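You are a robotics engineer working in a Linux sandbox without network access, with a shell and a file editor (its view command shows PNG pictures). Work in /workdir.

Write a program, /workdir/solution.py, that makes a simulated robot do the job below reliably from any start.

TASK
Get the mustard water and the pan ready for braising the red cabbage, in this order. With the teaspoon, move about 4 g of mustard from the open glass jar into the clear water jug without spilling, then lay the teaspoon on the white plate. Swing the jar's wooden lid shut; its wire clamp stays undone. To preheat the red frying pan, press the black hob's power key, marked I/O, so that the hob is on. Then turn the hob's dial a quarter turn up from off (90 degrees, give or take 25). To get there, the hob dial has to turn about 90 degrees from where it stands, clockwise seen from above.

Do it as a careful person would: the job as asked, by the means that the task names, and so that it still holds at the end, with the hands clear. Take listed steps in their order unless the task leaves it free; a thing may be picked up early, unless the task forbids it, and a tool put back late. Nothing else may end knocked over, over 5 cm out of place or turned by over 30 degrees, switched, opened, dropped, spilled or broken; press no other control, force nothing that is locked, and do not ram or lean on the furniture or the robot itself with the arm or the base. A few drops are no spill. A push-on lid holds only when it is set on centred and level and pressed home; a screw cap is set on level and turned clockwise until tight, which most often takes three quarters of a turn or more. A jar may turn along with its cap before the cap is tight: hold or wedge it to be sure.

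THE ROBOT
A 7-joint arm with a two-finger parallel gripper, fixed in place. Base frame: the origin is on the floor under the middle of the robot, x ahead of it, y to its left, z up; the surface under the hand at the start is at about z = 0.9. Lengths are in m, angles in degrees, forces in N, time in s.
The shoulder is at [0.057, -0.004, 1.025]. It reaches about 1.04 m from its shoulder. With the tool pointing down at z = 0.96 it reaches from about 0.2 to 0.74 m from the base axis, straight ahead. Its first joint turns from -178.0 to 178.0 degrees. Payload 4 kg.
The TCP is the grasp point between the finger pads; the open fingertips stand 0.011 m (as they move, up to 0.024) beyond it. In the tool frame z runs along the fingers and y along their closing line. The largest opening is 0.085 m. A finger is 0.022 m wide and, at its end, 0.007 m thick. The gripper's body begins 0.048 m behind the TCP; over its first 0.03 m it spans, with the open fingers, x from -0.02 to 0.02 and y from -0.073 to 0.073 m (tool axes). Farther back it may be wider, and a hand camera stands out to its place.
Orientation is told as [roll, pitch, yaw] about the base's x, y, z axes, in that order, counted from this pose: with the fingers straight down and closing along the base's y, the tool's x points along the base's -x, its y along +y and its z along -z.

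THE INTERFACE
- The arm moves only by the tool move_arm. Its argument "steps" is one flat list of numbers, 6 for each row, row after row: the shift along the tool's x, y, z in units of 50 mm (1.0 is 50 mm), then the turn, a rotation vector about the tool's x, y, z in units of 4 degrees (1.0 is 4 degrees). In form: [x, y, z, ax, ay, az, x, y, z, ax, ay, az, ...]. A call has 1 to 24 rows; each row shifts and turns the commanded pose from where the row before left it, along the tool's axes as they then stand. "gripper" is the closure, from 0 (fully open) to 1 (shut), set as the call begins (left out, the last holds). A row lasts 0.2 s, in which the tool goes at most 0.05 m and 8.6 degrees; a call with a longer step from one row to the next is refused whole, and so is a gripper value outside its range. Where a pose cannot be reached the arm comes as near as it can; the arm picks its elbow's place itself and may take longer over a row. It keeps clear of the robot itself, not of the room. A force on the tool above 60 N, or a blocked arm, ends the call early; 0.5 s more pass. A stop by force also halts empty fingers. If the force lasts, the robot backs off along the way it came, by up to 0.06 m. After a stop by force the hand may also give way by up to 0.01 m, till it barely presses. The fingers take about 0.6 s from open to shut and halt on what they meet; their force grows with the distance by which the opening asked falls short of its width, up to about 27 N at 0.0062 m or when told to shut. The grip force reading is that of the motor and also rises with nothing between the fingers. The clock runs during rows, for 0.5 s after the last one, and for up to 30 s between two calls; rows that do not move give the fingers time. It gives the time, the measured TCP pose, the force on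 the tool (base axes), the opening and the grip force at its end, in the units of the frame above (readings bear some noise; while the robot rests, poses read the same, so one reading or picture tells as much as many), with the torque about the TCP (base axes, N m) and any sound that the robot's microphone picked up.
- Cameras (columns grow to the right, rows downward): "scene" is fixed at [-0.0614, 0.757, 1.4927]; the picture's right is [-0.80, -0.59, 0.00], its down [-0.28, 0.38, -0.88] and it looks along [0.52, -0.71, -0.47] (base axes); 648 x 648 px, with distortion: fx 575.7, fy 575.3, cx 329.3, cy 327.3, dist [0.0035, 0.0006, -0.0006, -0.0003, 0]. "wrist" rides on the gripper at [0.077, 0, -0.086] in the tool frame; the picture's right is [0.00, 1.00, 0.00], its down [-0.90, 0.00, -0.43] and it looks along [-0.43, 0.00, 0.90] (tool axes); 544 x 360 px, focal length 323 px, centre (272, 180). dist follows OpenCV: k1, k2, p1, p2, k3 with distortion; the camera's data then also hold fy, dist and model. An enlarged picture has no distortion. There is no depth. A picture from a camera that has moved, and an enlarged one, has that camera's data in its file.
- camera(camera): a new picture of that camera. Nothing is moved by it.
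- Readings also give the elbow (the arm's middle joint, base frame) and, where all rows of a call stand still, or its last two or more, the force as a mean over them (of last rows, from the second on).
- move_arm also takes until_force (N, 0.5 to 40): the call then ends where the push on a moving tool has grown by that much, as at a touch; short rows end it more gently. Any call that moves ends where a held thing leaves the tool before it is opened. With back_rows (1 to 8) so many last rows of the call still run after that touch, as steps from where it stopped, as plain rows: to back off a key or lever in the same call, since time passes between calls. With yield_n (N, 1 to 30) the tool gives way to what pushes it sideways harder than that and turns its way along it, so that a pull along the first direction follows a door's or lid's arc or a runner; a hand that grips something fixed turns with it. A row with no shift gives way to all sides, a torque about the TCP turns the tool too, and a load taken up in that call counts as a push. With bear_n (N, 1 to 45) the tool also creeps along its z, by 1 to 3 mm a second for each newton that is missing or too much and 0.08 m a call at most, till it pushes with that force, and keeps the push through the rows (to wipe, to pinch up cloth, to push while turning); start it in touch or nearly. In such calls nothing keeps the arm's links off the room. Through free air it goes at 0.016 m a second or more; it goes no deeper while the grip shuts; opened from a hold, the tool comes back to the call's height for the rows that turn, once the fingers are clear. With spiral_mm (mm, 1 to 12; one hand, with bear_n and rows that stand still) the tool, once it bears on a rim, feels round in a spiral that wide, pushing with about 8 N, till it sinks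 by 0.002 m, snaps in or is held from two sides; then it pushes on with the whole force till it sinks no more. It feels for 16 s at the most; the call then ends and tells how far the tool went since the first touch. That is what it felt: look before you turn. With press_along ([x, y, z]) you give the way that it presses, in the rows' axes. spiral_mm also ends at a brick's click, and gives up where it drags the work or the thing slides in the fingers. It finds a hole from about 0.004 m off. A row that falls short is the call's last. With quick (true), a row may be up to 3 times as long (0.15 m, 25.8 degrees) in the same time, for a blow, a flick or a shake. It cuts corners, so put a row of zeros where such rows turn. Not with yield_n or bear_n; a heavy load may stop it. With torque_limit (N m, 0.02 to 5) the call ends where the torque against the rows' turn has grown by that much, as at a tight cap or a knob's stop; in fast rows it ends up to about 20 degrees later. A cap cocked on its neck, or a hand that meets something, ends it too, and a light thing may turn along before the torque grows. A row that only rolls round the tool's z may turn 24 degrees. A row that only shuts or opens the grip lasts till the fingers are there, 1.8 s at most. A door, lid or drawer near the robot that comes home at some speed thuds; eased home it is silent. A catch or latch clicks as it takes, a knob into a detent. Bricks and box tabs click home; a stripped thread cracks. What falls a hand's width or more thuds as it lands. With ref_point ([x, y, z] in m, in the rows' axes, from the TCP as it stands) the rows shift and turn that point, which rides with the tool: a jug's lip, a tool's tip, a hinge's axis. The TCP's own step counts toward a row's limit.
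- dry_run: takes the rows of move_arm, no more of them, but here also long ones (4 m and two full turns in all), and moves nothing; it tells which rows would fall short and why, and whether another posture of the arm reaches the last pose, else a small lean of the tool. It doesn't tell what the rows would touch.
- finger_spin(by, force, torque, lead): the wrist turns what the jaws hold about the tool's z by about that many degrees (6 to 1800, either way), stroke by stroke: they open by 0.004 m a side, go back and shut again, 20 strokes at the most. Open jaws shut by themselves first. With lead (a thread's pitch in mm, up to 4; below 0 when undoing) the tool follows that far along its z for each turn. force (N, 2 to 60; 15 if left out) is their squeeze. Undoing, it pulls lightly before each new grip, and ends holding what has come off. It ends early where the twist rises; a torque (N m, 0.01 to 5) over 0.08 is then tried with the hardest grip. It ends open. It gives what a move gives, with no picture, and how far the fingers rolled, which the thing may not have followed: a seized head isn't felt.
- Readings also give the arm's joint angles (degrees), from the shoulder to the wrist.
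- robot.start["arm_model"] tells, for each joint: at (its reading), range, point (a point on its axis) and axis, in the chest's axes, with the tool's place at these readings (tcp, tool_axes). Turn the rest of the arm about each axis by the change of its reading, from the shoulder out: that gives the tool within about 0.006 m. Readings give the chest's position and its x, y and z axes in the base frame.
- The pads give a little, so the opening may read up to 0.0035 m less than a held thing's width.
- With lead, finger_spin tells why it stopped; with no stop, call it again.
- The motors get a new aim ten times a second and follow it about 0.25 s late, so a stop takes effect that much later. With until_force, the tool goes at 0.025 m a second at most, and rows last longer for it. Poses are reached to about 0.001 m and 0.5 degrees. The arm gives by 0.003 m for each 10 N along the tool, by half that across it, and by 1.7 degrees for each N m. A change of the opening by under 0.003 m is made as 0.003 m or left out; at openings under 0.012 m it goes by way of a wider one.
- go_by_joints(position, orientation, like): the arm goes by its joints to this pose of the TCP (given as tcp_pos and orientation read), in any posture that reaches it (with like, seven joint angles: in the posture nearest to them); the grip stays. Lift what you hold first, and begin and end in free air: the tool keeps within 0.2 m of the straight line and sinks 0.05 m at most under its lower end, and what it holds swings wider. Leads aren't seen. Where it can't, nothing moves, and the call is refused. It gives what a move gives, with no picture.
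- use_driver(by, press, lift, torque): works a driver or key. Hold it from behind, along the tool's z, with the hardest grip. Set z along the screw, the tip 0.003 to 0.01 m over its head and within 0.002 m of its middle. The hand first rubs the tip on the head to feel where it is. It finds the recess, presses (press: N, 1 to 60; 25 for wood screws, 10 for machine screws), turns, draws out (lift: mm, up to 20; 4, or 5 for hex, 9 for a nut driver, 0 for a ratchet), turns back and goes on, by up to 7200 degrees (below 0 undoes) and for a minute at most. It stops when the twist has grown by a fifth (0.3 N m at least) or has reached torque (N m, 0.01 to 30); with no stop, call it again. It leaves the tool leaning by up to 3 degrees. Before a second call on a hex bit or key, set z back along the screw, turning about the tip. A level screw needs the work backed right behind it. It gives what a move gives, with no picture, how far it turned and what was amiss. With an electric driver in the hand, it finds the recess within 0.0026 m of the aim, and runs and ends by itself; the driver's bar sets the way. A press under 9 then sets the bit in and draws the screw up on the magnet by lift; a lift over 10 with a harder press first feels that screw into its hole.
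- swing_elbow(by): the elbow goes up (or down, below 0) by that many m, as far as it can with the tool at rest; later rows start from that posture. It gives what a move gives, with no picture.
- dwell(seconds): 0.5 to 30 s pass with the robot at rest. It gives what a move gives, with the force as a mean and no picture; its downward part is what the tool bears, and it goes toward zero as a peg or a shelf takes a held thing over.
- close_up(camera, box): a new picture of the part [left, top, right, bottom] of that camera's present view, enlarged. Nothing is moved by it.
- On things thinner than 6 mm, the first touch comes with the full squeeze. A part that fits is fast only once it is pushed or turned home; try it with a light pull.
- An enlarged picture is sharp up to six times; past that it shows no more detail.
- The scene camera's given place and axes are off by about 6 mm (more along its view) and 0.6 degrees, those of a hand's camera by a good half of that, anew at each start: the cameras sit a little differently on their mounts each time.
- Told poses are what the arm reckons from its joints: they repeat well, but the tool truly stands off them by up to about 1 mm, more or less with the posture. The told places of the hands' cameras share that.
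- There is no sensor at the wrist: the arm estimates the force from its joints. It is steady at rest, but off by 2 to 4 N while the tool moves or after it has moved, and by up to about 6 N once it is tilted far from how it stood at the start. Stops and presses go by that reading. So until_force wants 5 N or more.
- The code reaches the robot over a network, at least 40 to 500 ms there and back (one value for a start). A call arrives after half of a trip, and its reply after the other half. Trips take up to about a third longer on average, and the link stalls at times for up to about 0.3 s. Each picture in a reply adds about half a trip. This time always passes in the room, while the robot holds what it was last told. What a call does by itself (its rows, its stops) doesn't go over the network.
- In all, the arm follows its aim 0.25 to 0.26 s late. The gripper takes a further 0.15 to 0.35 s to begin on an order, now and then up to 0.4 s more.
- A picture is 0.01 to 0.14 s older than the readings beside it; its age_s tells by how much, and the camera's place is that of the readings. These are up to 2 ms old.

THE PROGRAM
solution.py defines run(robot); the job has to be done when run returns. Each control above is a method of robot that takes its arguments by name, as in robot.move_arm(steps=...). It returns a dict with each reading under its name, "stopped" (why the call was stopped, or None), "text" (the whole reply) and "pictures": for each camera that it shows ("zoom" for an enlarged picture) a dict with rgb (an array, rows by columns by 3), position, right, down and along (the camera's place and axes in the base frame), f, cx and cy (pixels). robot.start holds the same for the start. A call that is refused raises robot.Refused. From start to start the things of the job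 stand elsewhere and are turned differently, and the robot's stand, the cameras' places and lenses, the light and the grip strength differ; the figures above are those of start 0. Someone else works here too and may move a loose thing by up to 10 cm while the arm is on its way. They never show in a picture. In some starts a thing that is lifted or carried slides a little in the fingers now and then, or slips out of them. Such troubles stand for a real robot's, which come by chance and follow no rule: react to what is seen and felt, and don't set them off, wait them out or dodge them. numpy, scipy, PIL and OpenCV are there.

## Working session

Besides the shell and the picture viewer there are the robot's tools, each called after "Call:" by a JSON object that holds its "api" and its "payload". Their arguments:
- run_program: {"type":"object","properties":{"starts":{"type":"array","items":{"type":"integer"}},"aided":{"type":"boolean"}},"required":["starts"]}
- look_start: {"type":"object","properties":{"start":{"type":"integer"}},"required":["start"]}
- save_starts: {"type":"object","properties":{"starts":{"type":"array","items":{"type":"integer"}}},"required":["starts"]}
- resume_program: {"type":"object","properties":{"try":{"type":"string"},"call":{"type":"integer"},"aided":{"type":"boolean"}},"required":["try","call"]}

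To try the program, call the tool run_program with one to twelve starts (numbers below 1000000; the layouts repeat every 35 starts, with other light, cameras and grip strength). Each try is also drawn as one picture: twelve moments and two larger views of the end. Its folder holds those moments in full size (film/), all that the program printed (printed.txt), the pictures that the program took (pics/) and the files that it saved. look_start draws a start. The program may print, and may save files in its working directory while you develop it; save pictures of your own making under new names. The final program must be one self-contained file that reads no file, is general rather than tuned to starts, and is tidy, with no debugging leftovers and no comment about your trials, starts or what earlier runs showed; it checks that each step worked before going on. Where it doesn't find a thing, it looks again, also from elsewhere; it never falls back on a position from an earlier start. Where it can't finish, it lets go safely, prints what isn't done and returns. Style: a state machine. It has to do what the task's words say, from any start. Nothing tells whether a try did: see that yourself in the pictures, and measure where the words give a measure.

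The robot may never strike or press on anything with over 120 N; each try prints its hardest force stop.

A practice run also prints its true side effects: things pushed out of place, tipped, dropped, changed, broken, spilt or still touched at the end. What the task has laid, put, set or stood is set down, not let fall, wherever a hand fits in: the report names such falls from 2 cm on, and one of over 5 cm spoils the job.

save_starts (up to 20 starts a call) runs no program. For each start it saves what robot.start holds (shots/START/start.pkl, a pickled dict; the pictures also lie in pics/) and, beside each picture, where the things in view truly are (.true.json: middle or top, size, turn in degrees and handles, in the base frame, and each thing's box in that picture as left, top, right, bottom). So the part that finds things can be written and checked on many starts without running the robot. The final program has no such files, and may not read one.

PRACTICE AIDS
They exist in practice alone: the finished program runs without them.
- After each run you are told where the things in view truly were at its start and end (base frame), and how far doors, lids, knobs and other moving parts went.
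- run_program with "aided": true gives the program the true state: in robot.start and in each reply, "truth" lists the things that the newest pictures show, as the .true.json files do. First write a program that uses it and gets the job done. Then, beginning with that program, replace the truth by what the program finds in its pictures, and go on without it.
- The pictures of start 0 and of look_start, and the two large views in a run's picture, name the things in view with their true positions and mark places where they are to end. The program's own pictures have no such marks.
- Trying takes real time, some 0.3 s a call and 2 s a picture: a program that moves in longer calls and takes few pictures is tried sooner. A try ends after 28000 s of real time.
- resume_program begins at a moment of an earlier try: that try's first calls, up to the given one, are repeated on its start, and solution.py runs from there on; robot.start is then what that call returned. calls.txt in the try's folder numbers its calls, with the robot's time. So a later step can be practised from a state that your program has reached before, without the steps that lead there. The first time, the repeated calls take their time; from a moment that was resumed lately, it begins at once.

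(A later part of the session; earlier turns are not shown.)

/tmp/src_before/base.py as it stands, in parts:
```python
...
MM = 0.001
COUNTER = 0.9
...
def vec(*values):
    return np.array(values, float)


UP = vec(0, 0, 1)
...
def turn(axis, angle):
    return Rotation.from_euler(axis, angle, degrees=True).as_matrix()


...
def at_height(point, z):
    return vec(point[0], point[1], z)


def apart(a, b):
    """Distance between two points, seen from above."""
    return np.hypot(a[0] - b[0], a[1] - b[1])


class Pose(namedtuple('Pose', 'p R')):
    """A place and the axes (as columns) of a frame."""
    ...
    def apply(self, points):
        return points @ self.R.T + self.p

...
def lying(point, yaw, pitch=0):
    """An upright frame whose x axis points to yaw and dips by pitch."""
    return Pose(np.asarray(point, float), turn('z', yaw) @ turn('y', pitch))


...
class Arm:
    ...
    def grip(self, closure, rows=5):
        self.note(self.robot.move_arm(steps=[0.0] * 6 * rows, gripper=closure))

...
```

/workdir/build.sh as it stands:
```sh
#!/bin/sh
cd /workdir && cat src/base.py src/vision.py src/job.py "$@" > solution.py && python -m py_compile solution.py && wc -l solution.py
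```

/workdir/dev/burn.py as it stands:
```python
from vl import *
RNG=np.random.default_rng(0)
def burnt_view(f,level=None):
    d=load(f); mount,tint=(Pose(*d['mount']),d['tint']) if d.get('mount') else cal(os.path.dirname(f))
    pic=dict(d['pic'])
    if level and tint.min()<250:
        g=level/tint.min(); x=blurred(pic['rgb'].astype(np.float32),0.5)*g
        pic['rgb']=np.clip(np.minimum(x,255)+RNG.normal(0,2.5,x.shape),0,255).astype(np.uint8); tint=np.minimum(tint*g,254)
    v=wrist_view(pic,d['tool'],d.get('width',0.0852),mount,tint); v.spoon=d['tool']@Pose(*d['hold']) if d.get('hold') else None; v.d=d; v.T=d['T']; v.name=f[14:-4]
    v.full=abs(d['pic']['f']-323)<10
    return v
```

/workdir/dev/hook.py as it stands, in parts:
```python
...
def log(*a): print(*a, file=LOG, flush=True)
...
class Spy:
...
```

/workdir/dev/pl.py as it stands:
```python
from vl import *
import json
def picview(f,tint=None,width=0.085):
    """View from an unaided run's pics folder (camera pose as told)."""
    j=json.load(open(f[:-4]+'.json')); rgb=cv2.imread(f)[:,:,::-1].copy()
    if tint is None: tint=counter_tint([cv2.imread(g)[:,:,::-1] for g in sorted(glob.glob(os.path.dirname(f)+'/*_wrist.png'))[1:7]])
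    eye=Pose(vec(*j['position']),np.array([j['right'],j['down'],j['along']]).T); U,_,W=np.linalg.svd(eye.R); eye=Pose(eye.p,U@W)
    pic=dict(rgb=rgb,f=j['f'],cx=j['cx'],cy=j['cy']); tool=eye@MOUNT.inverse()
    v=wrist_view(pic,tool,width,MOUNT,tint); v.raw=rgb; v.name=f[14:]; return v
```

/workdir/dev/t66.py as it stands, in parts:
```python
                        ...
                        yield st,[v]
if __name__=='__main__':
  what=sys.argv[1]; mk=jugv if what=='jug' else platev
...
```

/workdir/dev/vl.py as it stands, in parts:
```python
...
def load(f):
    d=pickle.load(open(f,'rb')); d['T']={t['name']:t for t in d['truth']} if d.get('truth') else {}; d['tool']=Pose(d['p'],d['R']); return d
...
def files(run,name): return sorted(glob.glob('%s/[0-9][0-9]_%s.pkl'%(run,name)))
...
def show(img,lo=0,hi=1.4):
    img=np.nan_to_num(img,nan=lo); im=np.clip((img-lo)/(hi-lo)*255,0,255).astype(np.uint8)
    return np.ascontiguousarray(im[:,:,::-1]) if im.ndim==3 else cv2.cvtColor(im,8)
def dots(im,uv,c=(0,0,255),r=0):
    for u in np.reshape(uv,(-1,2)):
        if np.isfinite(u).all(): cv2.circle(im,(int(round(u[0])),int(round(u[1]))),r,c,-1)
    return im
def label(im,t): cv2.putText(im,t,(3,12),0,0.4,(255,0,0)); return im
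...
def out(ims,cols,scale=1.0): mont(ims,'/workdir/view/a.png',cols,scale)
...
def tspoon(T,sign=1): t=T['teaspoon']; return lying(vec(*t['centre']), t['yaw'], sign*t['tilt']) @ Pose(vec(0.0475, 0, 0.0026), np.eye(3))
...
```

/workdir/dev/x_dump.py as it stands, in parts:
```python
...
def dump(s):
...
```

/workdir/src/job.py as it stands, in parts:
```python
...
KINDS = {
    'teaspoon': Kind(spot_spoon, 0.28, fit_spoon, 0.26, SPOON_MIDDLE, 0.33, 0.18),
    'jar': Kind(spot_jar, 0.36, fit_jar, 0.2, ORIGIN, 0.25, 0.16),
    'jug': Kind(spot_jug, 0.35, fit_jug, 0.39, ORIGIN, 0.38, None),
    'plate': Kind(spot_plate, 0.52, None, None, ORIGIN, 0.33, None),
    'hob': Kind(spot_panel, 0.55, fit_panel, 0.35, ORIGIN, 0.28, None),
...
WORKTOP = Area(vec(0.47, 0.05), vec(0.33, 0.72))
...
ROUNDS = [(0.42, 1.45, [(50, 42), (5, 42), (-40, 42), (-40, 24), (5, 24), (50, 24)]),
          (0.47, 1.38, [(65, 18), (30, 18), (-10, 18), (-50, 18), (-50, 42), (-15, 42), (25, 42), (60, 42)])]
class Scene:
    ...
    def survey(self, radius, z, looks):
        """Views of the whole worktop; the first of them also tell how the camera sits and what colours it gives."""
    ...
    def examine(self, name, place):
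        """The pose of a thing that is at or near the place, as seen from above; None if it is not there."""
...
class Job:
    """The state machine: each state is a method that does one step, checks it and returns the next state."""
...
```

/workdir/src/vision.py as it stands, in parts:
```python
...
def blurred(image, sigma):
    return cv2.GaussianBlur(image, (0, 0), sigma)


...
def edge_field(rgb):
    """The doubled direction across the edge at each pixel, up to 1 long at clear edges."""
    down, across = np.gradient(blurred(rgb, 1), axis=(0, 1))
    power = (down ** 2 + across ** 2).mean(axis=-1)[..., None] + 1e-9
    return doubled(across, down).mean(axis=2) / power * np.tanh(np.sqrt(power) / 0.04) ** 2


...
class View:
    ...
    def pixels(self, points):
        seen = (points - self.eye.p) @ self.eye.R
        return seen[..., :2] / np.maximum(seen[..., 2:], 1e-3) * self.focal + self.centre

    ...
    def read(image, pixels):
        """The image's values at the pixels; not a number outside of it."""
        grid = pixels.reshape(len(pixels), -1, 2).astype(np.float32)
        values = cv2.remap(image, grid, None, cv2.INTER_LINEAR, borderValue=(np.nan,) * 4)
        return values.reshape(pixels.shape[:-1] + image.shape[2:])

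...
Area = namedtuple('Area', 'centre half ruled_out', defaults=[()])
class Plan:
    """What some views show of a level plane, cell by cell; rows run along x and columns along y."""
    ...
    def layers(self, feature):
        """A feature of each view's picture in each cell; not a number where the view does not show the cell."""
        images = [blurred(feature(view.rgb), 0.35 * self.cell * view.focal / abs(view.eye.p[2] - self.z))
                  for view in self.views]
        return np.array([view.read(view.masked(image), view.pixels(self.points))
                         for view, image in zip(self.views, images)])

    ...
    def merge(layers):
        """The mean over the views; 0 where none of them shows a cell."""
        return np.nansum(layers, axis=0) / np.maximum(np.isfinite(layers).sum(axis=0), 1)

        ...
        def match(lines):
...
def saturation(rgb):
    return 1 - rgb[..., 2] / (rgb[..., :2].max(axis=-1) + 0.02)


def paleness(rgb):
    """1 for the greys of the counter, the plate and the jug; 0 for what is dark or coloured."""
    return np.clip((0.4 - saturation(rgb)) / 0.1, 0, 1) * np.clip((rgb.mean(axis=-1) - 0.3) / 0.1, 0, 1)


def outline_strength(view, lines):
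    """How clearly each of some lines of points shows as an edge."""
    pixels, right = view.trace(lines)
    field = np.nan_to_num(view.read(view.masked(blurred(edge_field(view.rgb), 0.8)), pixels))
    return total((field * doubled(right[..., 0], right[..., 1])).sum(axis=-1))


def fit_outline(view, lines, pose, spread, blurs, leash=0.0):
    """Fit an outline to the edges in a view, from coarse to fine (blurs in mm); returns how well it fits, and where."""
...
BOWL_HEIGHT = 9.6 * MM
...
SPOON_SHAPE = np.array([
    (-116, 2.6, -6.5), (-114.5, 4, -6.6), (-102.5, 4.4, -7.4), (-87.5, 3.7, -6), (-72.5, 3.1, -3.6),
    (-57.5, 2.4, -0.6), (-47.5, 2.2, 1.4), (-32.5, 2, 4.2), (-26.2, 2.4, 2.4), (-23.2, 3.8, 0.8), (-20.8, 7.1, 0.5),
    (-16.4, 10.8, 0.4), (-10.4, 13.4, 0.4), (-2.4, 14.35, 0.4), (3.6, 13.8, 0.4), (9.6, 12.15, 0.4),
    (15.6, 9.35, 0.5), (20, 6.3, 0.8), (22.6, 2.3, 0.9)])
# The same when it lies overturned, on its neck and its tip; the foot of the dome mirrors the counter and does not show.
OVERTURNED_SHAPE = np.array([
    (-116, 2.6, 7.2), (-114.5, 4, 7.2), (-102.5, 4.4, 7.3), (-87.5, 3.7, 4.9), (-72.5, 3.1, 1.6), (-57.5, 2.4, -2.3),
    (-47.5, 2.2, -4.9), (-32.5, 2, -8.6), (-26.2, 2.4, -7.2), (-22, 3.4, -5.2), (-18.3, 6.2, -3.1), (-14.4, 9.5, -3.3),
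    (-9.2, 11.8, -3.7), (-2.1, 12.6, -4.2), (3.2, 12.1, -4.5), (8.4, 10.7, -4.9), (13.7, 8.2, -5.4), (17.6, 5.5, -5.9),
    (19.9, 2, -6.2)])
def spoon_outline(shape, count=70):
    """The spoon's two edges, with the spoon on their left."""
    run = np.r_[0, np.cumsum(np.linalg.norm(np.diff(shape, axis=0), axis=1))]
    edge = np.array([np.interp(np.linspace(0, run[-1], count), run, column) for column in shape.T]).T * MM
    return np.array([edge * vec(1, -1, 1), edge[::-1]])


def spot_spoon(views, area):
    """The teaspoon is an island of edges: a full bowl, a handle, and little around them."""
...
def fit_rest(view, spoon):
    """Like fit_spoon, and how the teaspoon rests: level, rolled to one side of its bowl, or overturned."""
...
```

```bash
cd /workdir/dev && cat > t73.py <<'E'
from pl import *
ims=[]
for r in '26','27':
    fs=sorted(glob.glob('/workdir/runs/037_start%s/pics/*.png'%r)); print([os.path.basename(f)[:-4] for f in fs][:20])
    for f in [f for f in fs if 'wrist' in f][9:10]+[f for f in fs if 'wrist' in f][7:8]:
        ims.append(label(cv2.imread(f),f[14:]))
out(ims,2,1.1)
E
python t73.py; ls
```

```text
['000_scene', '000_wrist', '005_wrist', '007_wrist', '011_wrist', '013_wrist', '016_wrist', '020_wrist', '023_wrist', '025_wrist', '026_zoom', '030_wrist', '032_wrist', '033_zoom', '039_wrist', '040_zoom', '045_wrist', '046_zoom', '051_wrist', '052_zoom']
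['000_scene', '000_wrist', '005_wrist', '008_wrist', '012_wrist', '014_wrist', '017_wrist', '021_wrist', '024_wrist', '026_wrist', '028_zoom', '030_wrist', '031_zoom', '037_wrist', '038_zoom', '043_wrist', '044_zoom', '050_wrist', '051_zoom', '056_wrist']
a1.py
base_old.py
blobs.pkl
bowls.pkl
burn.py
clear.py
e1.py
e2.py
e3.py
e4.py
e5.py
e6.py
e7.py
f1.py
f2.py
f3.py
f4.py
fobs.pkl
hook.py
kin.py
lib.py
m1.py
m2.py
mont.py
pl.py
summ.py
t1.py
t10.py
t11.py
t12.py
t13.py
t14.py
t15.py
t16.py
t17.py
t18.py
t19.py
t2.py
t20.py
t21.py
t3.py
t4.py
t40.py
t41.py
t42.py
t43.py
t44.py
t45.py
t46.py
t47.py
t48.py
t49.py
t5.py
t50.py
t51.py
t52.py
t53.py
t54.py
t55.py
t56.py
t57.py
t58.py
t59.py
t6.py
t60.py
t61.py
t62.py
t63.py
t64.py
t65.py
t66.py
t67.py
t68.py
t69.py
t7.py
t70.py
t71.py
t72.py
t73.py
t8.py
t9.py
vision_old.py
vl.py
x_d.py
x_drain.py
x_dump.py
x_fault.py
x_giveup.py
x_lid.py
x_loaded.py
x_over.py
```

View /workdir/view/a.png

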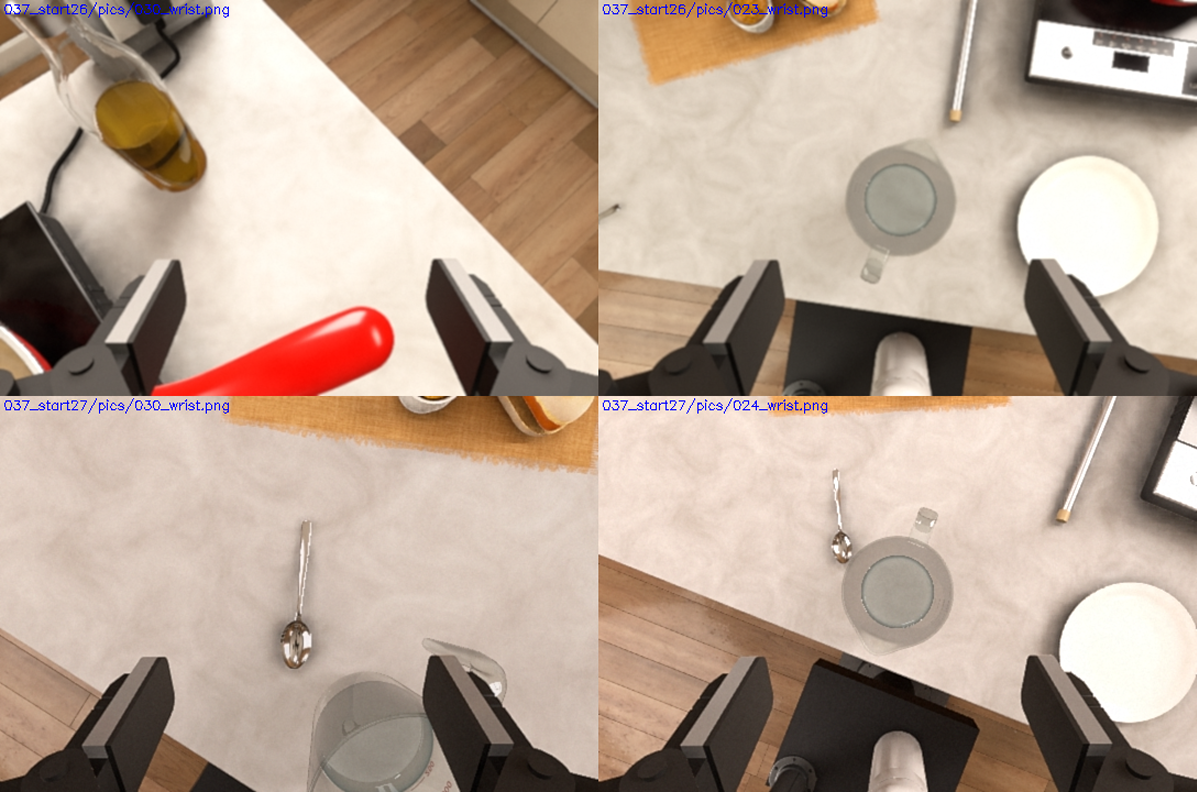

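```bash
cd /workdir/dev && cat > t74.py <<'E'
from pl import *
D='/workdir/runs/037_start26/pics/'
vs=[picview(D+n+'_wrist.png') for n in '005 007 011 013 016 020'.split()]
ro=[]
for i in range(4):
    s,p=spot_spoon(vs,WORKTOP._replace(ruled_out=ro)); print('survey',s,p.p,p.yaw); ro.append(p.p)
ims=[label(np.ascontiguousarray(v.raw[:,:,::-1]),v.name) for v in (vs[0],vs[5])]
v=picview(D+'030_wrist.png'); s,p=spot_spoon([v],Area(ro[0],0.18)); print(s,p.p,p.yaw)
v=picview(D+'032_wrist.png'); s,p=spot_spoon([v],Area(p.p,0.18)); print(s,p.p,p.yaw)
ims.append(dots(np.ascontiguousarray(v.raw[:,:,::-1]),v.pixels(p.apply(spoon_outline(SPOON_SHAPE)))))
v=picview(D+'033_zoom.png'); s,p,r=fit_rest(v,p); print(s,p.p,p.yaw,r)
ims.append(dots(np.ascontiguousarray(v.raw[:,:,::-1]),v.pixels(p.apply(spoon_outline(SPOON_SHAPE)))))
out(ims,2,1.1)
E
python t74.py
```

```text
survey 0.33408230543136597 [ 0.75 -0.62  0.91] -78.0
survey 0.3287371098995209 [0.21 0.54 0.91] 132.0
survey 0.3191050589084625 [ 0.25 -0.24  0.91] 126.0
survey 0.31095045804977417 [ 0.34 -0.12  0.91] 162.0
0.3146141767501831 [ 0.67 -0.56  0.91] -120.00000000000001
0.3885217010974884 [ 0.71 -0.56  0.91] -114.0
0.29334565658645045 [ 0.71 -0.56  0.91] -110.92548931204463 rolled
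```

View /workdir/view/a.png

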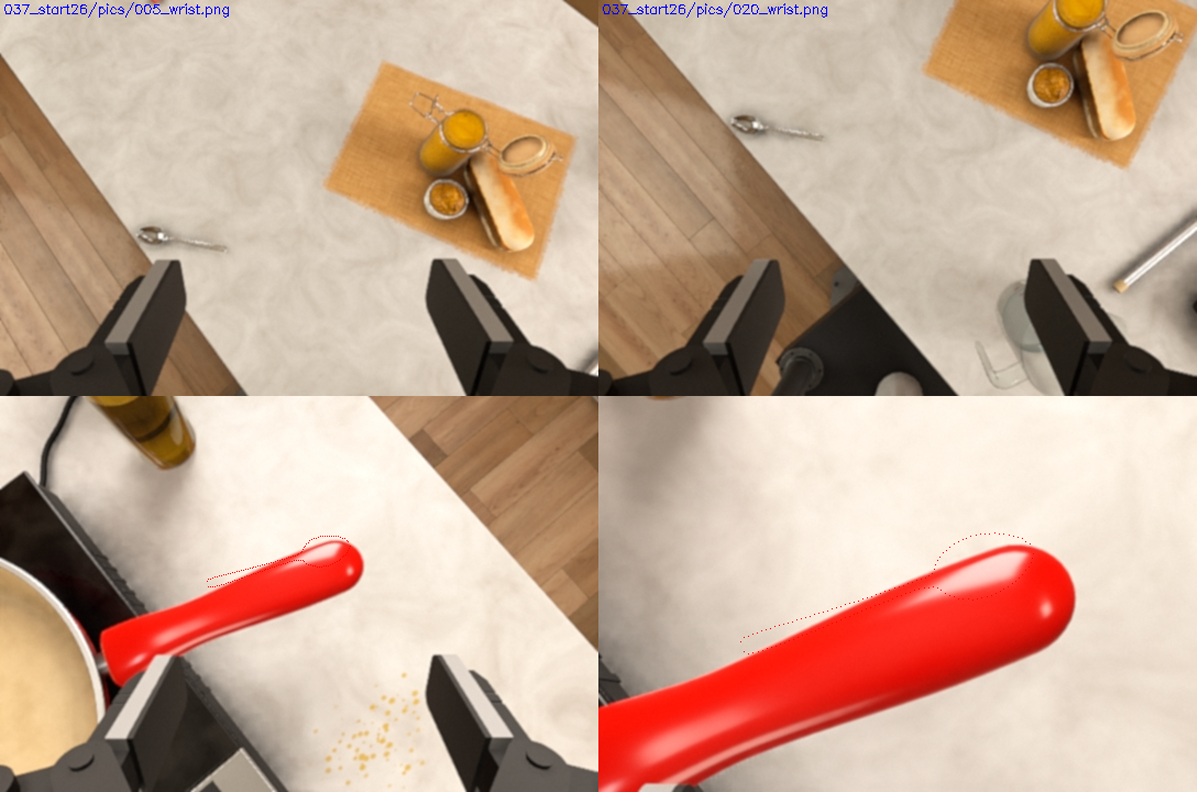

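```bash
cd /workdir && cat > dev/x_false.py <<'E'

def run(robot):
    job = Job(Spy(robot)); scene = job.scene; job.arm.grip(0.0, rows=1); DEV['state'] = 'look_around'
    views = scene.survey(*ROUNDS[0]); ruled = []
    KINDS['teaspoon'] = KINDS['teaspoon']._replace(spotted=0.1, fitted=-1)
    guesses = []
    for i in range(9):
        s, p = spot_spoon(views, WORKTOP._replace(ruled_out=ruled)); ruled.append(p.p); guesses.append(p)
    guesses += [lying(vec(0.72, -0.56, 0.9096), -110), lying(vec(0.58, -0.02, 0.9096), 180), lying(vec(0.62, 0.42, 0.9096), 100)]
    for i, p in enumerate(guesses):
        DEV['state'] = 'cand'
        log('CAND', i, p.p)
        try: scene.examine('teaspoon', p)
        except Exception as e: log('TROUBLE', repr(e))
E
./build.sh dev/hook.py dev/x_false.py
```

```text
1582 solution.py
```

Call:
{"api": "run_program", "payload": {"starts": [26,62,436], "aided": true}}

```text
start 26: the program ran to its end; ended at 174 s after 78 calls; force stops 0; side effects: none; picture: runs/039_start26/film.png
truly, at the start (base frame, m): teaspoon middle [0.246, 0.509, 0.907], turned 129.0 degrees; clip-top mustard jar middle [0.65, 0.351, 0.957], turned -76.0 degrees; water jug middle [0.346, 0.049, 0.972], turned 167.0 degrees; side plate middle [0.362, -0.224, 0.91], turned 35.0 degrees; wooden jar lid middle [0.67, 0.272, 1.022], turned to 125.0 degrees (shut 0.0, open 125.0); hob power key middle [0.587, -0.145, 0.952], slid to -0.0 (shut 0.0, open 0.002); hob dial middle [0.587, -0.335, 0.965], turned to 0.0 degrees (shut 0.0, open 235.0); heap of mustard middle [0.595, 0.294, 0.927]; silicone turner middle [0.647, -0.015, 0.908], turned 180.0 degrees; little mustard dish middle [0.595, 0.293, 0.918], turned -92.0 degrees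; hot dog bun middle [0.656, 0.24, 0.931]; frankfurter sausage middle [0.65, 0.247, 0.927]
truly, at the end (base frame, m): teaspoon middle [0.246, 0.509, 0.907], turned 129.0 degrees; clip-top mustard jar middle [0.65, 0.351, 0.957], turned -76.0 degrees; water jug middle [0.346, 0.049, 0.972], turned 167.0 degrees; side plate middle [0.362, -0.224, 0.91], turned 35.0 degrees; wooden jar lid middle [0.67, 0.272, 1.022], turned to 125.0 degrees (shut 0.0, open 125.0); hob power key middle [0.587, -0.145, 0.952], slid to -0.0 (shut 0.0, open 0.002); hob dial middle [0.587, -0.335, 0.965], turned to 0.0 degrees (shut 0.0, open 235.0); wire clamp lever middle [0.637, 0.401, 1.017], turned to 155.0 degrees (shut 0.0, open 155.0); wire clamp bow middle [0.63, 0.427, 1.007], slid to -0.0 (shut 0.0, open 0.009); wire clamp loop middle [0.634, 0.413, 1.006], turned to 235.0 degrees (shut 0.0, open 235.0); heap of mustard middle [0.595, 0.294, 0.927]; burlap cloth middle [0.664, 0.329, 0.901], its own corners [[0.467, 0.436, 0.901], [0.617, 0.109, 0.901], [0.862, 0.222, 0.901], [0.715, 0.55, 0.901]], 100% lying open; little mustard dish middle [0.595, 0.293, 0.918], turned -92.0 degrees; frankfurter sausage middle [0.65, 0.247, 0.927]; hot dog bun middle [0.656, 0.24, 0.931]
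truly, parts that move: wooden jar lid turns from 0 (shut) to 125 (open) degrees: 125 at the start, 125 to 125 on the way, 125 at the end; hob power key slides from 0 (shut) to 2 (open) mm: -0 at the start, -0 to -0 on the way, -0 at the end; hob dial turns from 0 (shut) to 235 (open) degrees: 0 at the start, 0 to 0 on the way, 0 at the end; wire clamp lever turns from 0 (shut) to 155 (open) degrees: 155 at the start, 155 to 155 on the way, 155 at the end; wire clamp bow slides from 0 (shut) to 9 (open) mm: -0 at the start, -0 to -0 on the way, -0 at the end; wire clamp loop turns from 0 (shut) to 235 (open) degrees: 235 at the start, 235 to 235 on the way, 235 at the end

start 62: the program ran to its end; ended at 138 s after 67 calls; force stops 0; side effects: none; picture: runs/039_start62/film.png
truly, at the start (base frame, m): teaspoon middle [0.423, 0.236, 0.907], turned -153.0 degrees; clip-top mustard jar middle [0.7, 0.301, 0.957], turned -76.0 degrees; water jug middle [0.367, 0.117, 0.972], turned 0.0 degrees; side plate middle [0.394, -0.221, 0.91], turned 8.0 degrees; wooden jar lid middle [0.72, 0.222, 1.022], turned to 125.0 degrees (shut 0.0, open 125.0); hob power key middle [0.637, -0.195, 0.952], slid to -0.0 (shut 0.0, open 0.002); hob dial middle [0.637, -0.385, 0.965], turned to 0.0 degrees (shut 0.0, open 235.0)
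truly, at the end (base frame, m): teaspoon middle [0.423, 0.236, 0.907], turned -153.0 degrees; clip-top mustard jar middle [0.7, 0.301, 0.957], turned -76.0 degrees; water jug middle [0.367, 0.117, 0.972], turned 0.0 degrees; side plate middle [0.394, -0.221, 0.91], turned 8.0 degrees; wooden jar lid middle [0.72, 0.222, 1.022], turned to 125.0 degrees (shut 0.0, open 125.0); hob power key middle [0.637, -0.195, 0.952], slid to -0.0 (shut 0.0, open 0.002); hob dial middle [0.637, -0.385, 0.965], turned to 0.0 degrees (shut 0.0, open 235.0); wire clamp lever middle [0.687, 0.351, 1.017], turned to 155.0 degrees (shut 0.0, open 155.0); wire clamp bow middle [0.68, 0.377, 1.007], slid to -0.0 (shut 0.0, open 0.009); wire clamp loop middle [0.684, 0.363, 1.006], turned to 235.0 degrees (shut 0.0, open 235.0); heap of mustard middle [0.645, 0.244, 0.927]; little mustard dish middle [0.645, 0.243, 0.918], turned -92.0 degrees; burlap cloth middle [0.714, 0.279, 0.901], its own corners [[0.517, 0.386, 0.901], [0.667, 0.059, 0.901], [0.912, 0.172, 0.901], [0.765, 0.5, 0.901]], 100% lying open; frankfurter sausage middle [0.7, 0.197, 0.927]; hot dog bun middle [0.706, 0.19, 0.931]
truly, parts that move: wooden jar lid turns from 0 (shut) to 125 (open) degrees: 125 at the start, 125 to 125 on the way, 125 at the end; hob power key slides from 0 (shut) to 2 (open) mm: -0 at the start, -0 to -0 on the way, -0 at the end; hob dial turns from 0 (shut) to 235 (open) degrees: 0 at the start, 0 to 0 on the way, 0 at the end; wire clamp lever turns from 0 (shut) to 155 (open) degrees: 155 at the start, 155 to 155 on the way, 155 at the end; wire clamp loop turns from 0 (shut) to 235 (open) degrees: 235 at the start, 235 to 235 on the way, 235 at the end; wire clamp bow slides from 0 (shut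) to 9 (open) mm: -0 at the start, -0 to -0 on the way, -0 at the end

start 436: the program ran to its end; ended at 189 s after 91 calls; force stops 0; side effects: none; picture: runs/039_start436/film.png
truly, at the start (base frame, m): teaspoon middle [0.232, 0.254, 0.907], turned 92.0 degrees; clip-top mustard jar middle [0.65, 0.351, 0.957], turned -76.0 degrees; water jug middle [0.367, 0.073, 0.972], turned 175.0 degrees; side plate middle [0.351, -0.226, 0.91], turned 76.0 degrees; wooden jar lid middle [0.67, 0.272, 1.022], turned to 125.0 degrees (shut 0.0, open 125.0); hob power key middle [0.587, -0.145, 0.952], slid to -0.0 (shut 0.0, open 0.002); hob dial middle [0.587, -0.335, 0.965], turned to 0.0 degrees (shut 0.0, open 235.0); silicone turner middle [0.647, -0.015, 0.908], turned 180.0 degrees
truly, at the end (base frame, m): teaspoon middle [0.232, 0.254, 0.907], turned 92.0 degrees; clip-top mustard jar middle [0.65, 0.351, 0.957], turned -76.0 degrees; water jug middle [0.367, 0.073, 0.972], turned 175.0 degrees; side plate middle [0.351, -0.226, 0.91], turned 76.0 degrees; wooden jar lid middle [0.67, 0.272, 1.022], turned to 125.0 degrees (shut 0.0, open 125.0); hob power key middle [0.587, -0.145, 0.952], slid to -0.0 (shut 0.0, open 0.002); hob dial middle [0.587, -0.335, 0.965], turned to 0.0 degrees (shut 0.0, open 235.0); wire clamp lever middle [0.637, 0.401, 1.017], turned to 155.0 degrees (shut 0.0, open 155.0); wire clamp bow middle [0.63, 0.427, 1.007], slid to -0.0 (shut 0.0, open 0.009); wire clamp loop middle [0.634, 0.413, 1.006], turned to 235.0 degrees (shut 0.0, open 235.0); burlap cloth middle [0.664, 0.329, 0.901], its own corners [[0.467, 0.436, 0.901], [0.617, 0.109, 0.901], [0.862, 0.222, 0.901], [0.715, 0.55, 0.901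]], 100% lying open; frankfurter sausage middle [0.65, 0.247, 0.927]; hot dog bun middle [0.656, 0.24, 0.931]
truly, parts that move: wooden jar lid turns from 0 (shut) to 125 (open) degrees: 125 at the start, 125 to 125 on the way, 125 at the end; hob power key slides from 0 (shut) to 2 (open) mm: -0 at the start, -0 to -0 on the way, -0 at the end; hob dial turns from 0 (shut) to 235 (open) degrees: 0 at the start, 0 to 0 on the way, 0 at the end; wire clamp lever turns from 0 (shut) to 155 (open) degrees: 155 at the start, 155 to 155 on the way, 155 at the end; wire clamp bow slides from 0 (shut) to 9 (open) mm: -0 at the start, -0 to -0 on the way, -0 at the end; wire clamp loop turns from 0 (shut) to 235 (open) degrees: 235 at the start, 235 to 235 on the way, 235 at the end
```

```bash
cd /workdir/dev && cat > t75.py <<'E'
from burn import *
import re
data=[]
for r in sorted(glob.glob('/workdir/runs/0[23]*')):
    if r[14:17]<'024' or r[14:17] in ('028','037') or not os.path.exists(r+'/log.txt'): continue
    L=open(r+'/log.txt').read().split('\n'); pic=None
    for l in L:
        m=re.match(r'  pic (\S+) ?(\S*)',l)
        if m: pic=m.group(1)
        m=re.match(r'  fit_spoon (\S+) \[(.*?)\] (\S+)',l); m2=re.match(r'  rest (\S+) (\S+)',l)
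        if m2 and not pic.endswith('cand') or m and pic.endswith('cand'):
            f='%s/%s.pkl'%(r,pic); d=load(f)
            if 'teaspoon' not in d['T']: continue
            t=tspoon(d['T']); t=lying(t.p if abs(t.p[2]-0.912)<0.01 else at_height(t.p,0.9096),t.yaw)
            if m:
                p=lying(vec(*map(float,m.group(2).split())),float(m.group(3))); data.append((f,p,apart(p.p,t.p)<0.01))
            elif float(m2.group(2))>0.26 and 'teaspoon' in d['fresh']: data.append((f,lying(at_height(t.p,0.9096+0.006*('plate' in pic)),t.yaw),True))
print(len(data),sum(d[2] for d in data))
res=[]
for f,p,true in data:
    v=burnt_view(f); s,p,rest=fit_rest(v,p); res.append((f,tuple(p),true,s,rest))
pickle.dump(res,open('/tmp/spoons.pkl','wb'))
T=np.array([r[3] for r in res if r[2]]); F=np.array([r[3] for r in res if not r[2]]); print('true',np.sort(T)[:12],'false',np.sort(F)[-12:])
for r in sorted([r for r in res if r[2]],key=lambda r:r[3])[:8]: print(r[0][14:],r[3],r[4])
ims=[]
for r in sorted([r for r in res if not r[2]],key=lambda r:-r[3])[:8]+sorted([r for r in res if r[2]],key=lambda r:r[3])[:4]:
    v=burnt_view(r[0]); ims.append(label(dots(np.ascontiguousarray(v.d['pic']['rgb'][:,:,::-1]),v.pixels(Pose(*r[1]).apply(spoon_outline(SPOON_SHAPE))),(255,0,0)),'%s %.2f'%(r[0][14:],r[3])))
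out(ims,4,0.62)
E
time python t75.py
```

```text
204 173
true [0.32 0.35 0.36 0.37 0.39 0.39 0.4  0.4  0.4  0.4  0.4  0.4 ] false [0.32 0.33 0.33 0.34 0.34 0.34 0.36 0.36 0.36 0.39 0.41 0.41]
035_start387/12_turn_spoon.pkl 0.31668055356380087 rolled
027_start17/11_take_spoon.pkl 0.3547460433882721 level
027_start17/14_take_spoon.pkl 0.35790361644025726 level
030_start150/18_take_spoon.pkl 0.36728616092327876 level
030_start116/12_take_spoon.pkl 0.3863827489335601 level
027_start9/15_take_spoon.pkl 0.38762815479105855 level
027_start15/14_take_spoon.pkl 0.39804159562970515 level
027_start12/11_take_spoon.pkl 0.3982000712399757 level
real	2m27.438s
user	2m23.957s
sys	0m2.018s
```

View /workdir/view/a.png

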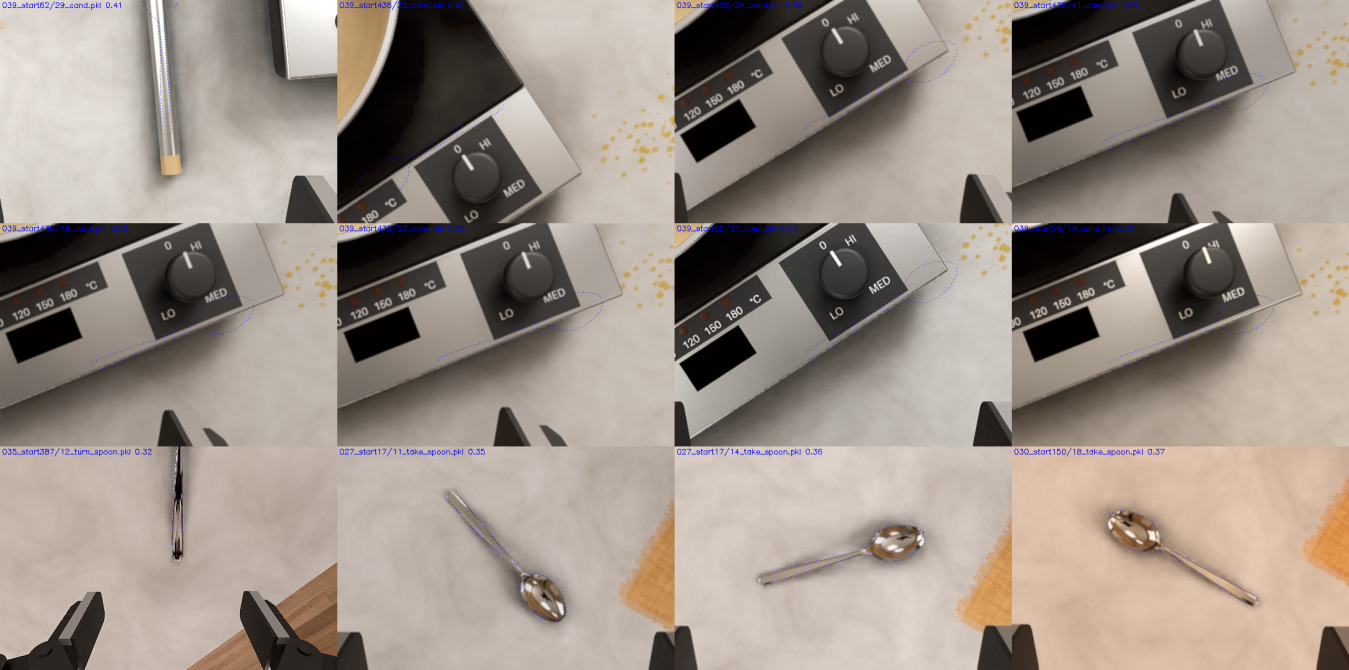

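```bash
cd /workdir/dev && cat > t76.py <<'E'
from burn import *
res=pickle.load(open('/tmp/spoons.pkl','rb')); X=[]
for f,p,true,s,rest in res:
    v=burnt_view(f); p=Pose(*p); keel=-0.0085*UP
    shape=OVERTURNED_SHAPE if rest=='overturned' else SPOON_SHAPE
    bowl=spoon_outline(shape[9:],30)
    best=None
    for lines in ([bowl] if rest!='rolled' else [(bowl-keel)@turn('x',r)+keel for r in (18,-18)]):
        sides=outline_strength(v,p.apply(lines)); q=outline_strength(v,p.apply(lines.reshape(4,15,3)))
        if best is None or sides.min()>best[0]: best=(sides.min(),sides.mean(),q.min(),np.sort(q)[1])
    busy=np.linalg.norm(edge_field(v.rgb),axis=-1); g=np.array([[ (x,sd*y,0) for x in np.linspace(-12,12,9) for y in (3,5,7,9)] for sd in (1,-1)])*MM
    b=np.nan_to_num(v.read(busy,v.pixels(p.apply(g)))).mean(axis=1).min()
    X.append((true,s,*best,b))
X=np.array(X); T=X[:,0]>0
for i,n in enumerate('score sidemin sidemean qmin q2 busy'.split(),1): print(n,'true',np.sort(X[T,i])[:8],'false',np.sort(X[~T,i])[-5:])
for k in np.argsort(np.where(T,X[:,2],9))[:6]: print(res[k][0][14:],res[k][4],X[k])
print({r:sum(1 for x in res if x[2] and x[4]==r) for r in ('level','rolled','overturned')})
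E
time python t76.py
```

```text
score true [0.32 0.35 0.36 0.37 0.39 0.39 0.4  0.4 ] false [0.36 0.36 0.39 0.41 0.41]
sidemin true [0.   0.25 0.28 0.29 0.29 0.29 0.29 0.31] false [0.03 0.04 0.23 0.24 0.26]
sidemean true [0.   0.38 0.39 0.4  0.4  0.41 0.42 0.42] false [0.17 0.24 0.27 0.33 0.35]
qmin true [0.   0.18 0.18 0.19 0.19 0.2  0.22 0.23] false [0.   0.   0.   0.02 0.23]
q2 true [0.   0.22 0.26 0.27 0.29 0.32 0.32 0.32] false [0.01 0.02 0.08 0.26 0.32]
busy true [0.   0.32 0.35 0.35 0.35 0.35 0.37 0.37] false [0.31 0.36 0.37 0.38 0.39]
035_start387/12_turn_spoon.pkl rolled [1.   0.32 0.   0.   0.   0.   0.  ]
030_start106/30_check_plate.pkl level [1.   0.51 0.25 0.4  0.24 0.27 0.35]
035_start436/11_take_spoon.pkl level [1.   0.42 0.28 0.39 0.18 0.32 0.49]
030_start119/30_check_plate.pkl level [1.   0.56 0.29 0.46 0.19 0.39 0.43]
030_start150/34_check_plate.pkl level [1.   0.52 0.29 0.42 0.23 0.35 0.38]
027_start19/22_take_spoon.pkl level [1.   0.41 0.29 0.43 0.19 0.39 0.57]
{'level': 161, 'rolled': 12, 'overturned': 0}
real	0m22.213s
user	0m19.750s
sys	0m2.347s
```

```bash
cd /workdir/dev && cat >> t76.py <<'E'
ims=[]
for k in np.argsort(np.where(T,9,-X[:,2]))[:4]:
    r=res[k]; print(r[0][14:],r[4],X[k]); v=burnt_view(r[0]); ims.append(label(dots(np.ascontiguousarray(v.d['pic']['rgb'][:,:,::-1]),v.pixels(Pose(*r[1]).apply(spoon_outline(SPOON_SHAPE))),(255,0,0)),'%s %.2f'%(r[0][14:],r[3])))
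out(ims,4,0.62)
E
python t76.py | tail -4; grep -l "overturned" ../runs/*/log.txt; grep -l "STATE flip" ../runs/*/log.txt
```

```text
039_start26/28_cand.pkl rolled [0.   0.23 0.26 0.35 0.23 0.26 0.2 ]
039_start62/36_cand.pkl level [0.   0.14 0.24 0.24 0.   0.   0.26]
039_start26/25_cand.pkl overturned [0.   0.2  0.23 0.33 0.02 0.32 0.29]
039_start62/32_cand.pkl rolled [ 0.    0.27  0.04  0.27 -0.    0.08  0.31]
../runs/028_start44/log.txt
../runs/039_start26/log.txt
../runs/039_start436/log.txt
../runs/039_start62/log.txt
../runs/023_start7/log.txt
../runs/024_start11/log.txt
../runs/024_start13/log.txt
../runs/024_start14/log.txt
../runs/024_start19/log.txt
```

View /workdir/view/a.png

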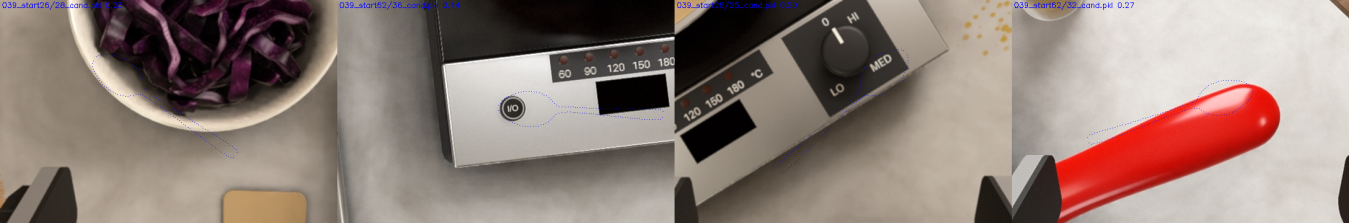

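```bash
cd /workdir/dev && cat > t77.py <<'E'
from burn import *
for r in '023_start7 024_start11 024_start13 024_start14 024_start19'.split():
    r='/workdir/runs/'+r
    for f in sorted(glob.glob(r+'/[0-9][0-9]_*.pkl')):
        d=load(f)
        if abs(d['pic']['f']-323)<10 or d.get('hold') or 'teaspoon' not in d.get('fresh',[]) or not any(k in f for k in ('take','flip','turn_spoon')): continue
        v=burnt_view(f); t=tspoon(v.T); s,p,rest=fit_rest(v,lying(at_height(t.p,0.9096),t.yaw))
        if rest=='overturned': print(f[14:],'%.2f'%s,outline_strength(v,p.apply(spoon_outline(OVERTURNED_SHAPE[9:],30).reshape(4,15,3))))
E
python t77.py > /tmp/o.txt &
cat > t78.py <<'E'
from pl import *
from burn import burnt_view
import re
def sets():
    for r in sorted(glob.glob('/workdir/runs/0[23]*')):
        k=r[14:17]
        if k in('027','030','035','039'):
            fs=files(r,'look_around'); vs=[burnt_view(f) for f in fs[:6]]; yield r[14:],'survey',vs,tspoon(vs[-1].T)
            for f in files(r,'take_spoon')[:1]:
                v=burnt_view(f); yield r[14:],'hover',[v],tspoon(v.T)
        if k=='037':
            T={t['name']:t for t in json.load(open('/workdir/shots/%s/pics/000_scene.true.json'%r[23:]))}
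            vs=[picview(f) for f in sorted(glob.glob(r+'/pics/*_wrist.png'))[1:7]]; yield r[14:],'survey',vs,tspoon(T)
if __name__=='__main__':
    out_=[]
    for name,kind,vs,t in sets():
        area=WORKTOP if kind=='survey' else Area(t.p,0.18)
        plan = Plan(vs, area, COUNTER + BOWL_HEIGHT, 2.5 * MM, 0.14)
        L=dict(busy=plan.layers(lambda rgb: np.linalg.norm(edge_field(rgb), axis=-1)),field=plan.layers(edge_field))
        busy=plan.merge(L['busy']); tang={}
        for sg in 2,3.5:
            co=np.array([np.linalg.norm(blurred(np.nan_to_num(x),sg),axis=-1) for x in L['field']]); bb=np.array([blurred(np.nan_to_num(x),sg) for x in L['busy']])
            tang[sg]=plan.merge(np.where(np.isfinite(L['busy']),bb-co,np.nan)).astype(np.float32)
        out_.append(dict(name=name,kind=kind,t=tuple(t),busy=busy.astype(np.float32),tang=tang,seen=np.isfinite(plan.rgb[...,0]).any(axis=0),unpale=plan.merge(1 - paleness(plan.rgb)).astype(np.float32),sat=plan.merge(np.clip((saturation(plan.rgb) - 0.5) / 0.2, 0, 1)).astype(np.float32),points=plan.points.astype(np.float32),searched=plan.searched))
    pickle.dump(out_,open('/tmp/sv.pkl','wb')); print(len(out_))
    ims=[]
    for d in [d for d in out_ if d['name']=='037_start26']: ims+=[show(d['busy'],0,1),show(d['tang'][2],0,0.6),show(d['tang'][3.5],0,0.6)]
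    out(ims,2,0.95)
E
head -c 300 ../shots/26/pics/000_scene.true.json; time python t78.py; wait; cat /tmp/o.txt
```

```text
{"time_s": 0.0, "things": [{"name": "teaspoon", "centre": [0.246, 0.509, 0.907], "size": [0.14, 0.029, 0.014], "yaw": 129.0, "tilt": 0, "foot_top_z": [0.9, 0.914], "handles": [[0.258, 0.494, 0.907]], "box": [464, 339, 478, 358]}, {"name": "clip-top mustard jar", "centre": [0.65, 0.351, 0.957], "size024_start11/17_take_spoon.pkl 0.25 [0.02 0.11 0.11 0.06]
024_start13/16_take_spoon.pkl 0.25 [ 0.   -0.    0.15  0.32]
024_start13/17_take_spoon.pkl 0.23 [0.04 0.   0.49 0.31]
024_start14/20_take_spoon.pkl 0.24 [0.03 0.08 0.18 0.05]
024_start19/20_take_spoon.pkl 0.20 [0.04 0.04 0.05 0.04]Traceback (most recent call last):
  File "/workdir/dev/t78.py", line 16, in <module>
    for name,kind,vs,t in sets():
                          ~~~~^^
  File "/workdir/dev/t78.py", line 12, in sets
    T={t['name']:t for t in json.load(open('/workdir/shots/%s/pics/000_scene.true.json'%r[23:]))}
       ~^^^^^^^^
TypeError: string indices must be integers, not 'str'

real	0m40.291s
user	0m38.795s
sys	0m0.671s
```

```bash
cd /workdir/dev && sed -i "s/json.load(open('\/workdir\/shots\/%s\/pics\/000_scene.true.json'%r\[23:\]))/json.load(open('\/workdir\/shots\/%s\/pics\/000_scene.true.json'%r[23:]))['things']/" t78.py && (python t78.py > /tmp/o2.txt 2>&1 &) ; grep -B3 -A2 "overturned" ../runs/023_start7/log.txt ../runs/024_start1[1349]/log.txt ../runs/028_start44/log.txt | grep -v "move t" | cut -c9-170 | head -70; cat x_over.py
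```

```text
028_start44/log.txt-STATE turn_spoon t 47.5
028_start44/log.txt-  pic 13_turn_spoon 0.18
028_start44/log.txt:  rest overturned 0.21 along -0.15 tilt 0
028_start44/log.txt-TROUBLE turn_spoon Trouble('the teaspoon is not where it was')
028_start44/log.txt-STATE recover t 53.3

_reach = Job.reach_jar
@functools.wraps(_reach)
def reach_jar(s):
    if 'over' in DEV:
        return None if STOP else _reach(s)
    DEV['over'] = 1; a = s.arm; spoon = s.scene.places['teaspoon']
    way = s.plan_flip(spoon)[:-20]
    a.follow(way); a.touch(-0.04 * UP, 5); s.let_go(spoon)
    return s.take_spoon
Job.reach_jar = reach_jar
STOP = False
```

```bash
cd /workdir/dev && for r in 023_start7 024_start11 024_start13 024_start14 024_start19; do echo $r; grep -B9 "STATE flip" ../runs/$r/log.txt | grep -v "move t\|go_b" | cut -c1-130; done
```

```text
023_start7
  pic 18_take_spoon 
  spot_spoon 0.59 [0.2759 0.4171 0.9096] 138.0 err [-69.   63.9] -178.0  (0.9s)
  pic 19_take_spoon 0.18
  either up 0.33 over 0.33 side 0.01 along 0.03 tilt 176
  fit_spoon 0.33 [0.2746 0.4221 0.9096] 135.3 err [-70.3  68.9] 179.3  (0.3s)
  pic 20_take_spoon 0.18
  either up 0.35 over 0.42 side 0.42 along 0.04 tilt 176
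STATE flip_spoon t 123.9
024_start11
  pic 16_take_spoon 
  spot_spoon 0.56 [0.4327 0.2558 0.9096] -18.0 err [ 86.  -32.4] -178.0  (0.9s)
  pic 17_take_spoon 0.18
  either up 0.42 over 0.47 side 0.01 along 0.14 tilt 176
  fit_spoon 0.47 [0.4332 0.2545 0.9096] -20.7 err [ 86.6 -33.7] 179.3  (0.3s)
  pic 18_take_spoon 0.18
  either up 0.35 over 0.45 side 0.50 along 0.13 tilt 176
STATE flip_spoon t 92.0
024_start13
  pic 15_take_spoon 
  spot_spoon 0.61 [0.4218 0.4363 0.9096] 138.0 err [-70.4  62.6] 178.0  (0.8s)
  pic 16_take_spoon 0.18
  either up 0.30 over 0.33 side 0.05 along 0.04 tilt 176
  fit_spoon 0.33 [0.4212 0.4365 0.9096] 138.8 err [-70.9  62.8] 178.8  (0.3s)
  pic 17_take_spoon 0.18
  either up 0.24 over 0.39 side 0.49 along 0.11 tilt 176
STATE flip_spoon t 101.8
024_start14
  pic 19_take_spoon 
  spot_spoon 0.56 [0.2863 0.3656 0.9096] 144.0 err [-78.3  51.3] 177.0  (0.9s)
  pic 20_take_spoon 0.18
  either up 0.33 over 0.40 side 0.00 along 0.14 tilt 176
  fit_spoon 0.40 [0.2848 0.3631 0.9096] 148.1 err [-79.8  48.8] -178.9  (0.3s)
  pic 21_take_spoon 0.18
  either up 0.42 over 0.45 side 0.47 along -0.07 tilt 176
STATE flip_spoon t 130.2
024_start19
  pic 22_take_spoon 
  spot_spoon 0.50 [0.3039 0.4715 0.9096] 132.0 err [-64.7  71.6] -180.0  (1.0s)
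  pic 23_take_spoon 0.18
  either up 0.31 over 0.37 side 0.00 along 0.14 tilt 176
  fit_spoon 0.37 [0.3066 0.4715 0.9096] 131.3 err [-62.   71.6] 179.3  (0.3s)
  pic 24_take_spoon 0.18
  either up 0.35 over 0.40 side 0.39 along 0.24 tilt 176
STATE flip_spoon t 151.9
```

```bash
cd /workdir/dev && cat > t77.py <<'E'
from burn import *
C=[('023_start7',(19,20),(0.2746,0.4221),135.3),('024_start11',(17,18),(0.4332,0.2545),-20.7),('024_start13',(16,17),(0.4212,0.4365),138.8),('024_start14',(20,21),(0.2848,0.3631),148.1),('024_start19',(23,24),(0.3066,0.4715),131.3)]
for r,ns,p,yaw in C:
    for n in ns:
        v=burnt_view('/workdir/runs/%s/%02d_take_spoon.pkl'%(r,n)); t=lying(vec(*p,0.9096),yaw)
        for nm,shape in ('level',SPOON_SHAPE),('over',OVERTURNED_SHAPE):
            s,q=fit_outline(v,spoon_outline(shape),t,(3,3,0,0,0,2.5),(2,0.8,0.3))
            print(r,n,nm,'%.2f'%s,outline_strength(v,q.apply(spoon_outline(shape[9:],30).reshape(4,15,3))),end=' | ')
        print()
E
python t77.py; sleep 100; cat /tmp/o2.txt
```

```text
023_start7 19 level 0.33 [0.21 0.31 0.31 0.4 ] | 023_start7 19 over 0.37 [0.25 0.13 0.48 0.69] | 
023_start7 20 level 0.35 [0.44 0.32 0.52 0.8 ] | 023_start7 20 over 0.45 [0.51 0.43 0.68 0.65] | 
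024_start11 17 level 0.42 [0.24 0.13 0.45 0.28] | 024_start11 17 over 0.47 [0.28 0.26 0.67 0.65] | 
024_start11 18 level 0.34 [0.53 0.5  0.46 0.43] | 024_start11 18 over 0.45 [0.75 0.66 0.55 0.4 ] | 
024_start13 16 level 0.31 [0.19 0.33 0.51 0.5 ] | 024_start13 16 over 0.33 [0.18 0.25 0.51 0.62] | 
024_start13 17 level 0.24 [0.59 0.4  0.62 0.52] | 024_start13 17 over 0.39 [0.72 0.6  0.33 0.53] | 
024_start14 20 level 0.33 [0.39 0.55 0.28 0.36] | 024_start14 20 over 0.40 [0.69 0.65 0.13 0.4 ] | 
024_start14 21 level 0.42 [0.56 0.37 0.64 0.79] | 024_start14 21 over 0.45 [0.5  0.6  0.68 0.71] | 
024_start19 23 level 0.31 [0.54 0.51 0.27 0.41] | 024_start19 23 over 0.37 [0.27 0.16 0.54 0.69] | 
024_start19 24 level 0.35 [0.77 0.47 0.21 0.56] | 024_start19 24 over 0.40 [0.73 0.6  0.29 0.6 ] | 
67
```

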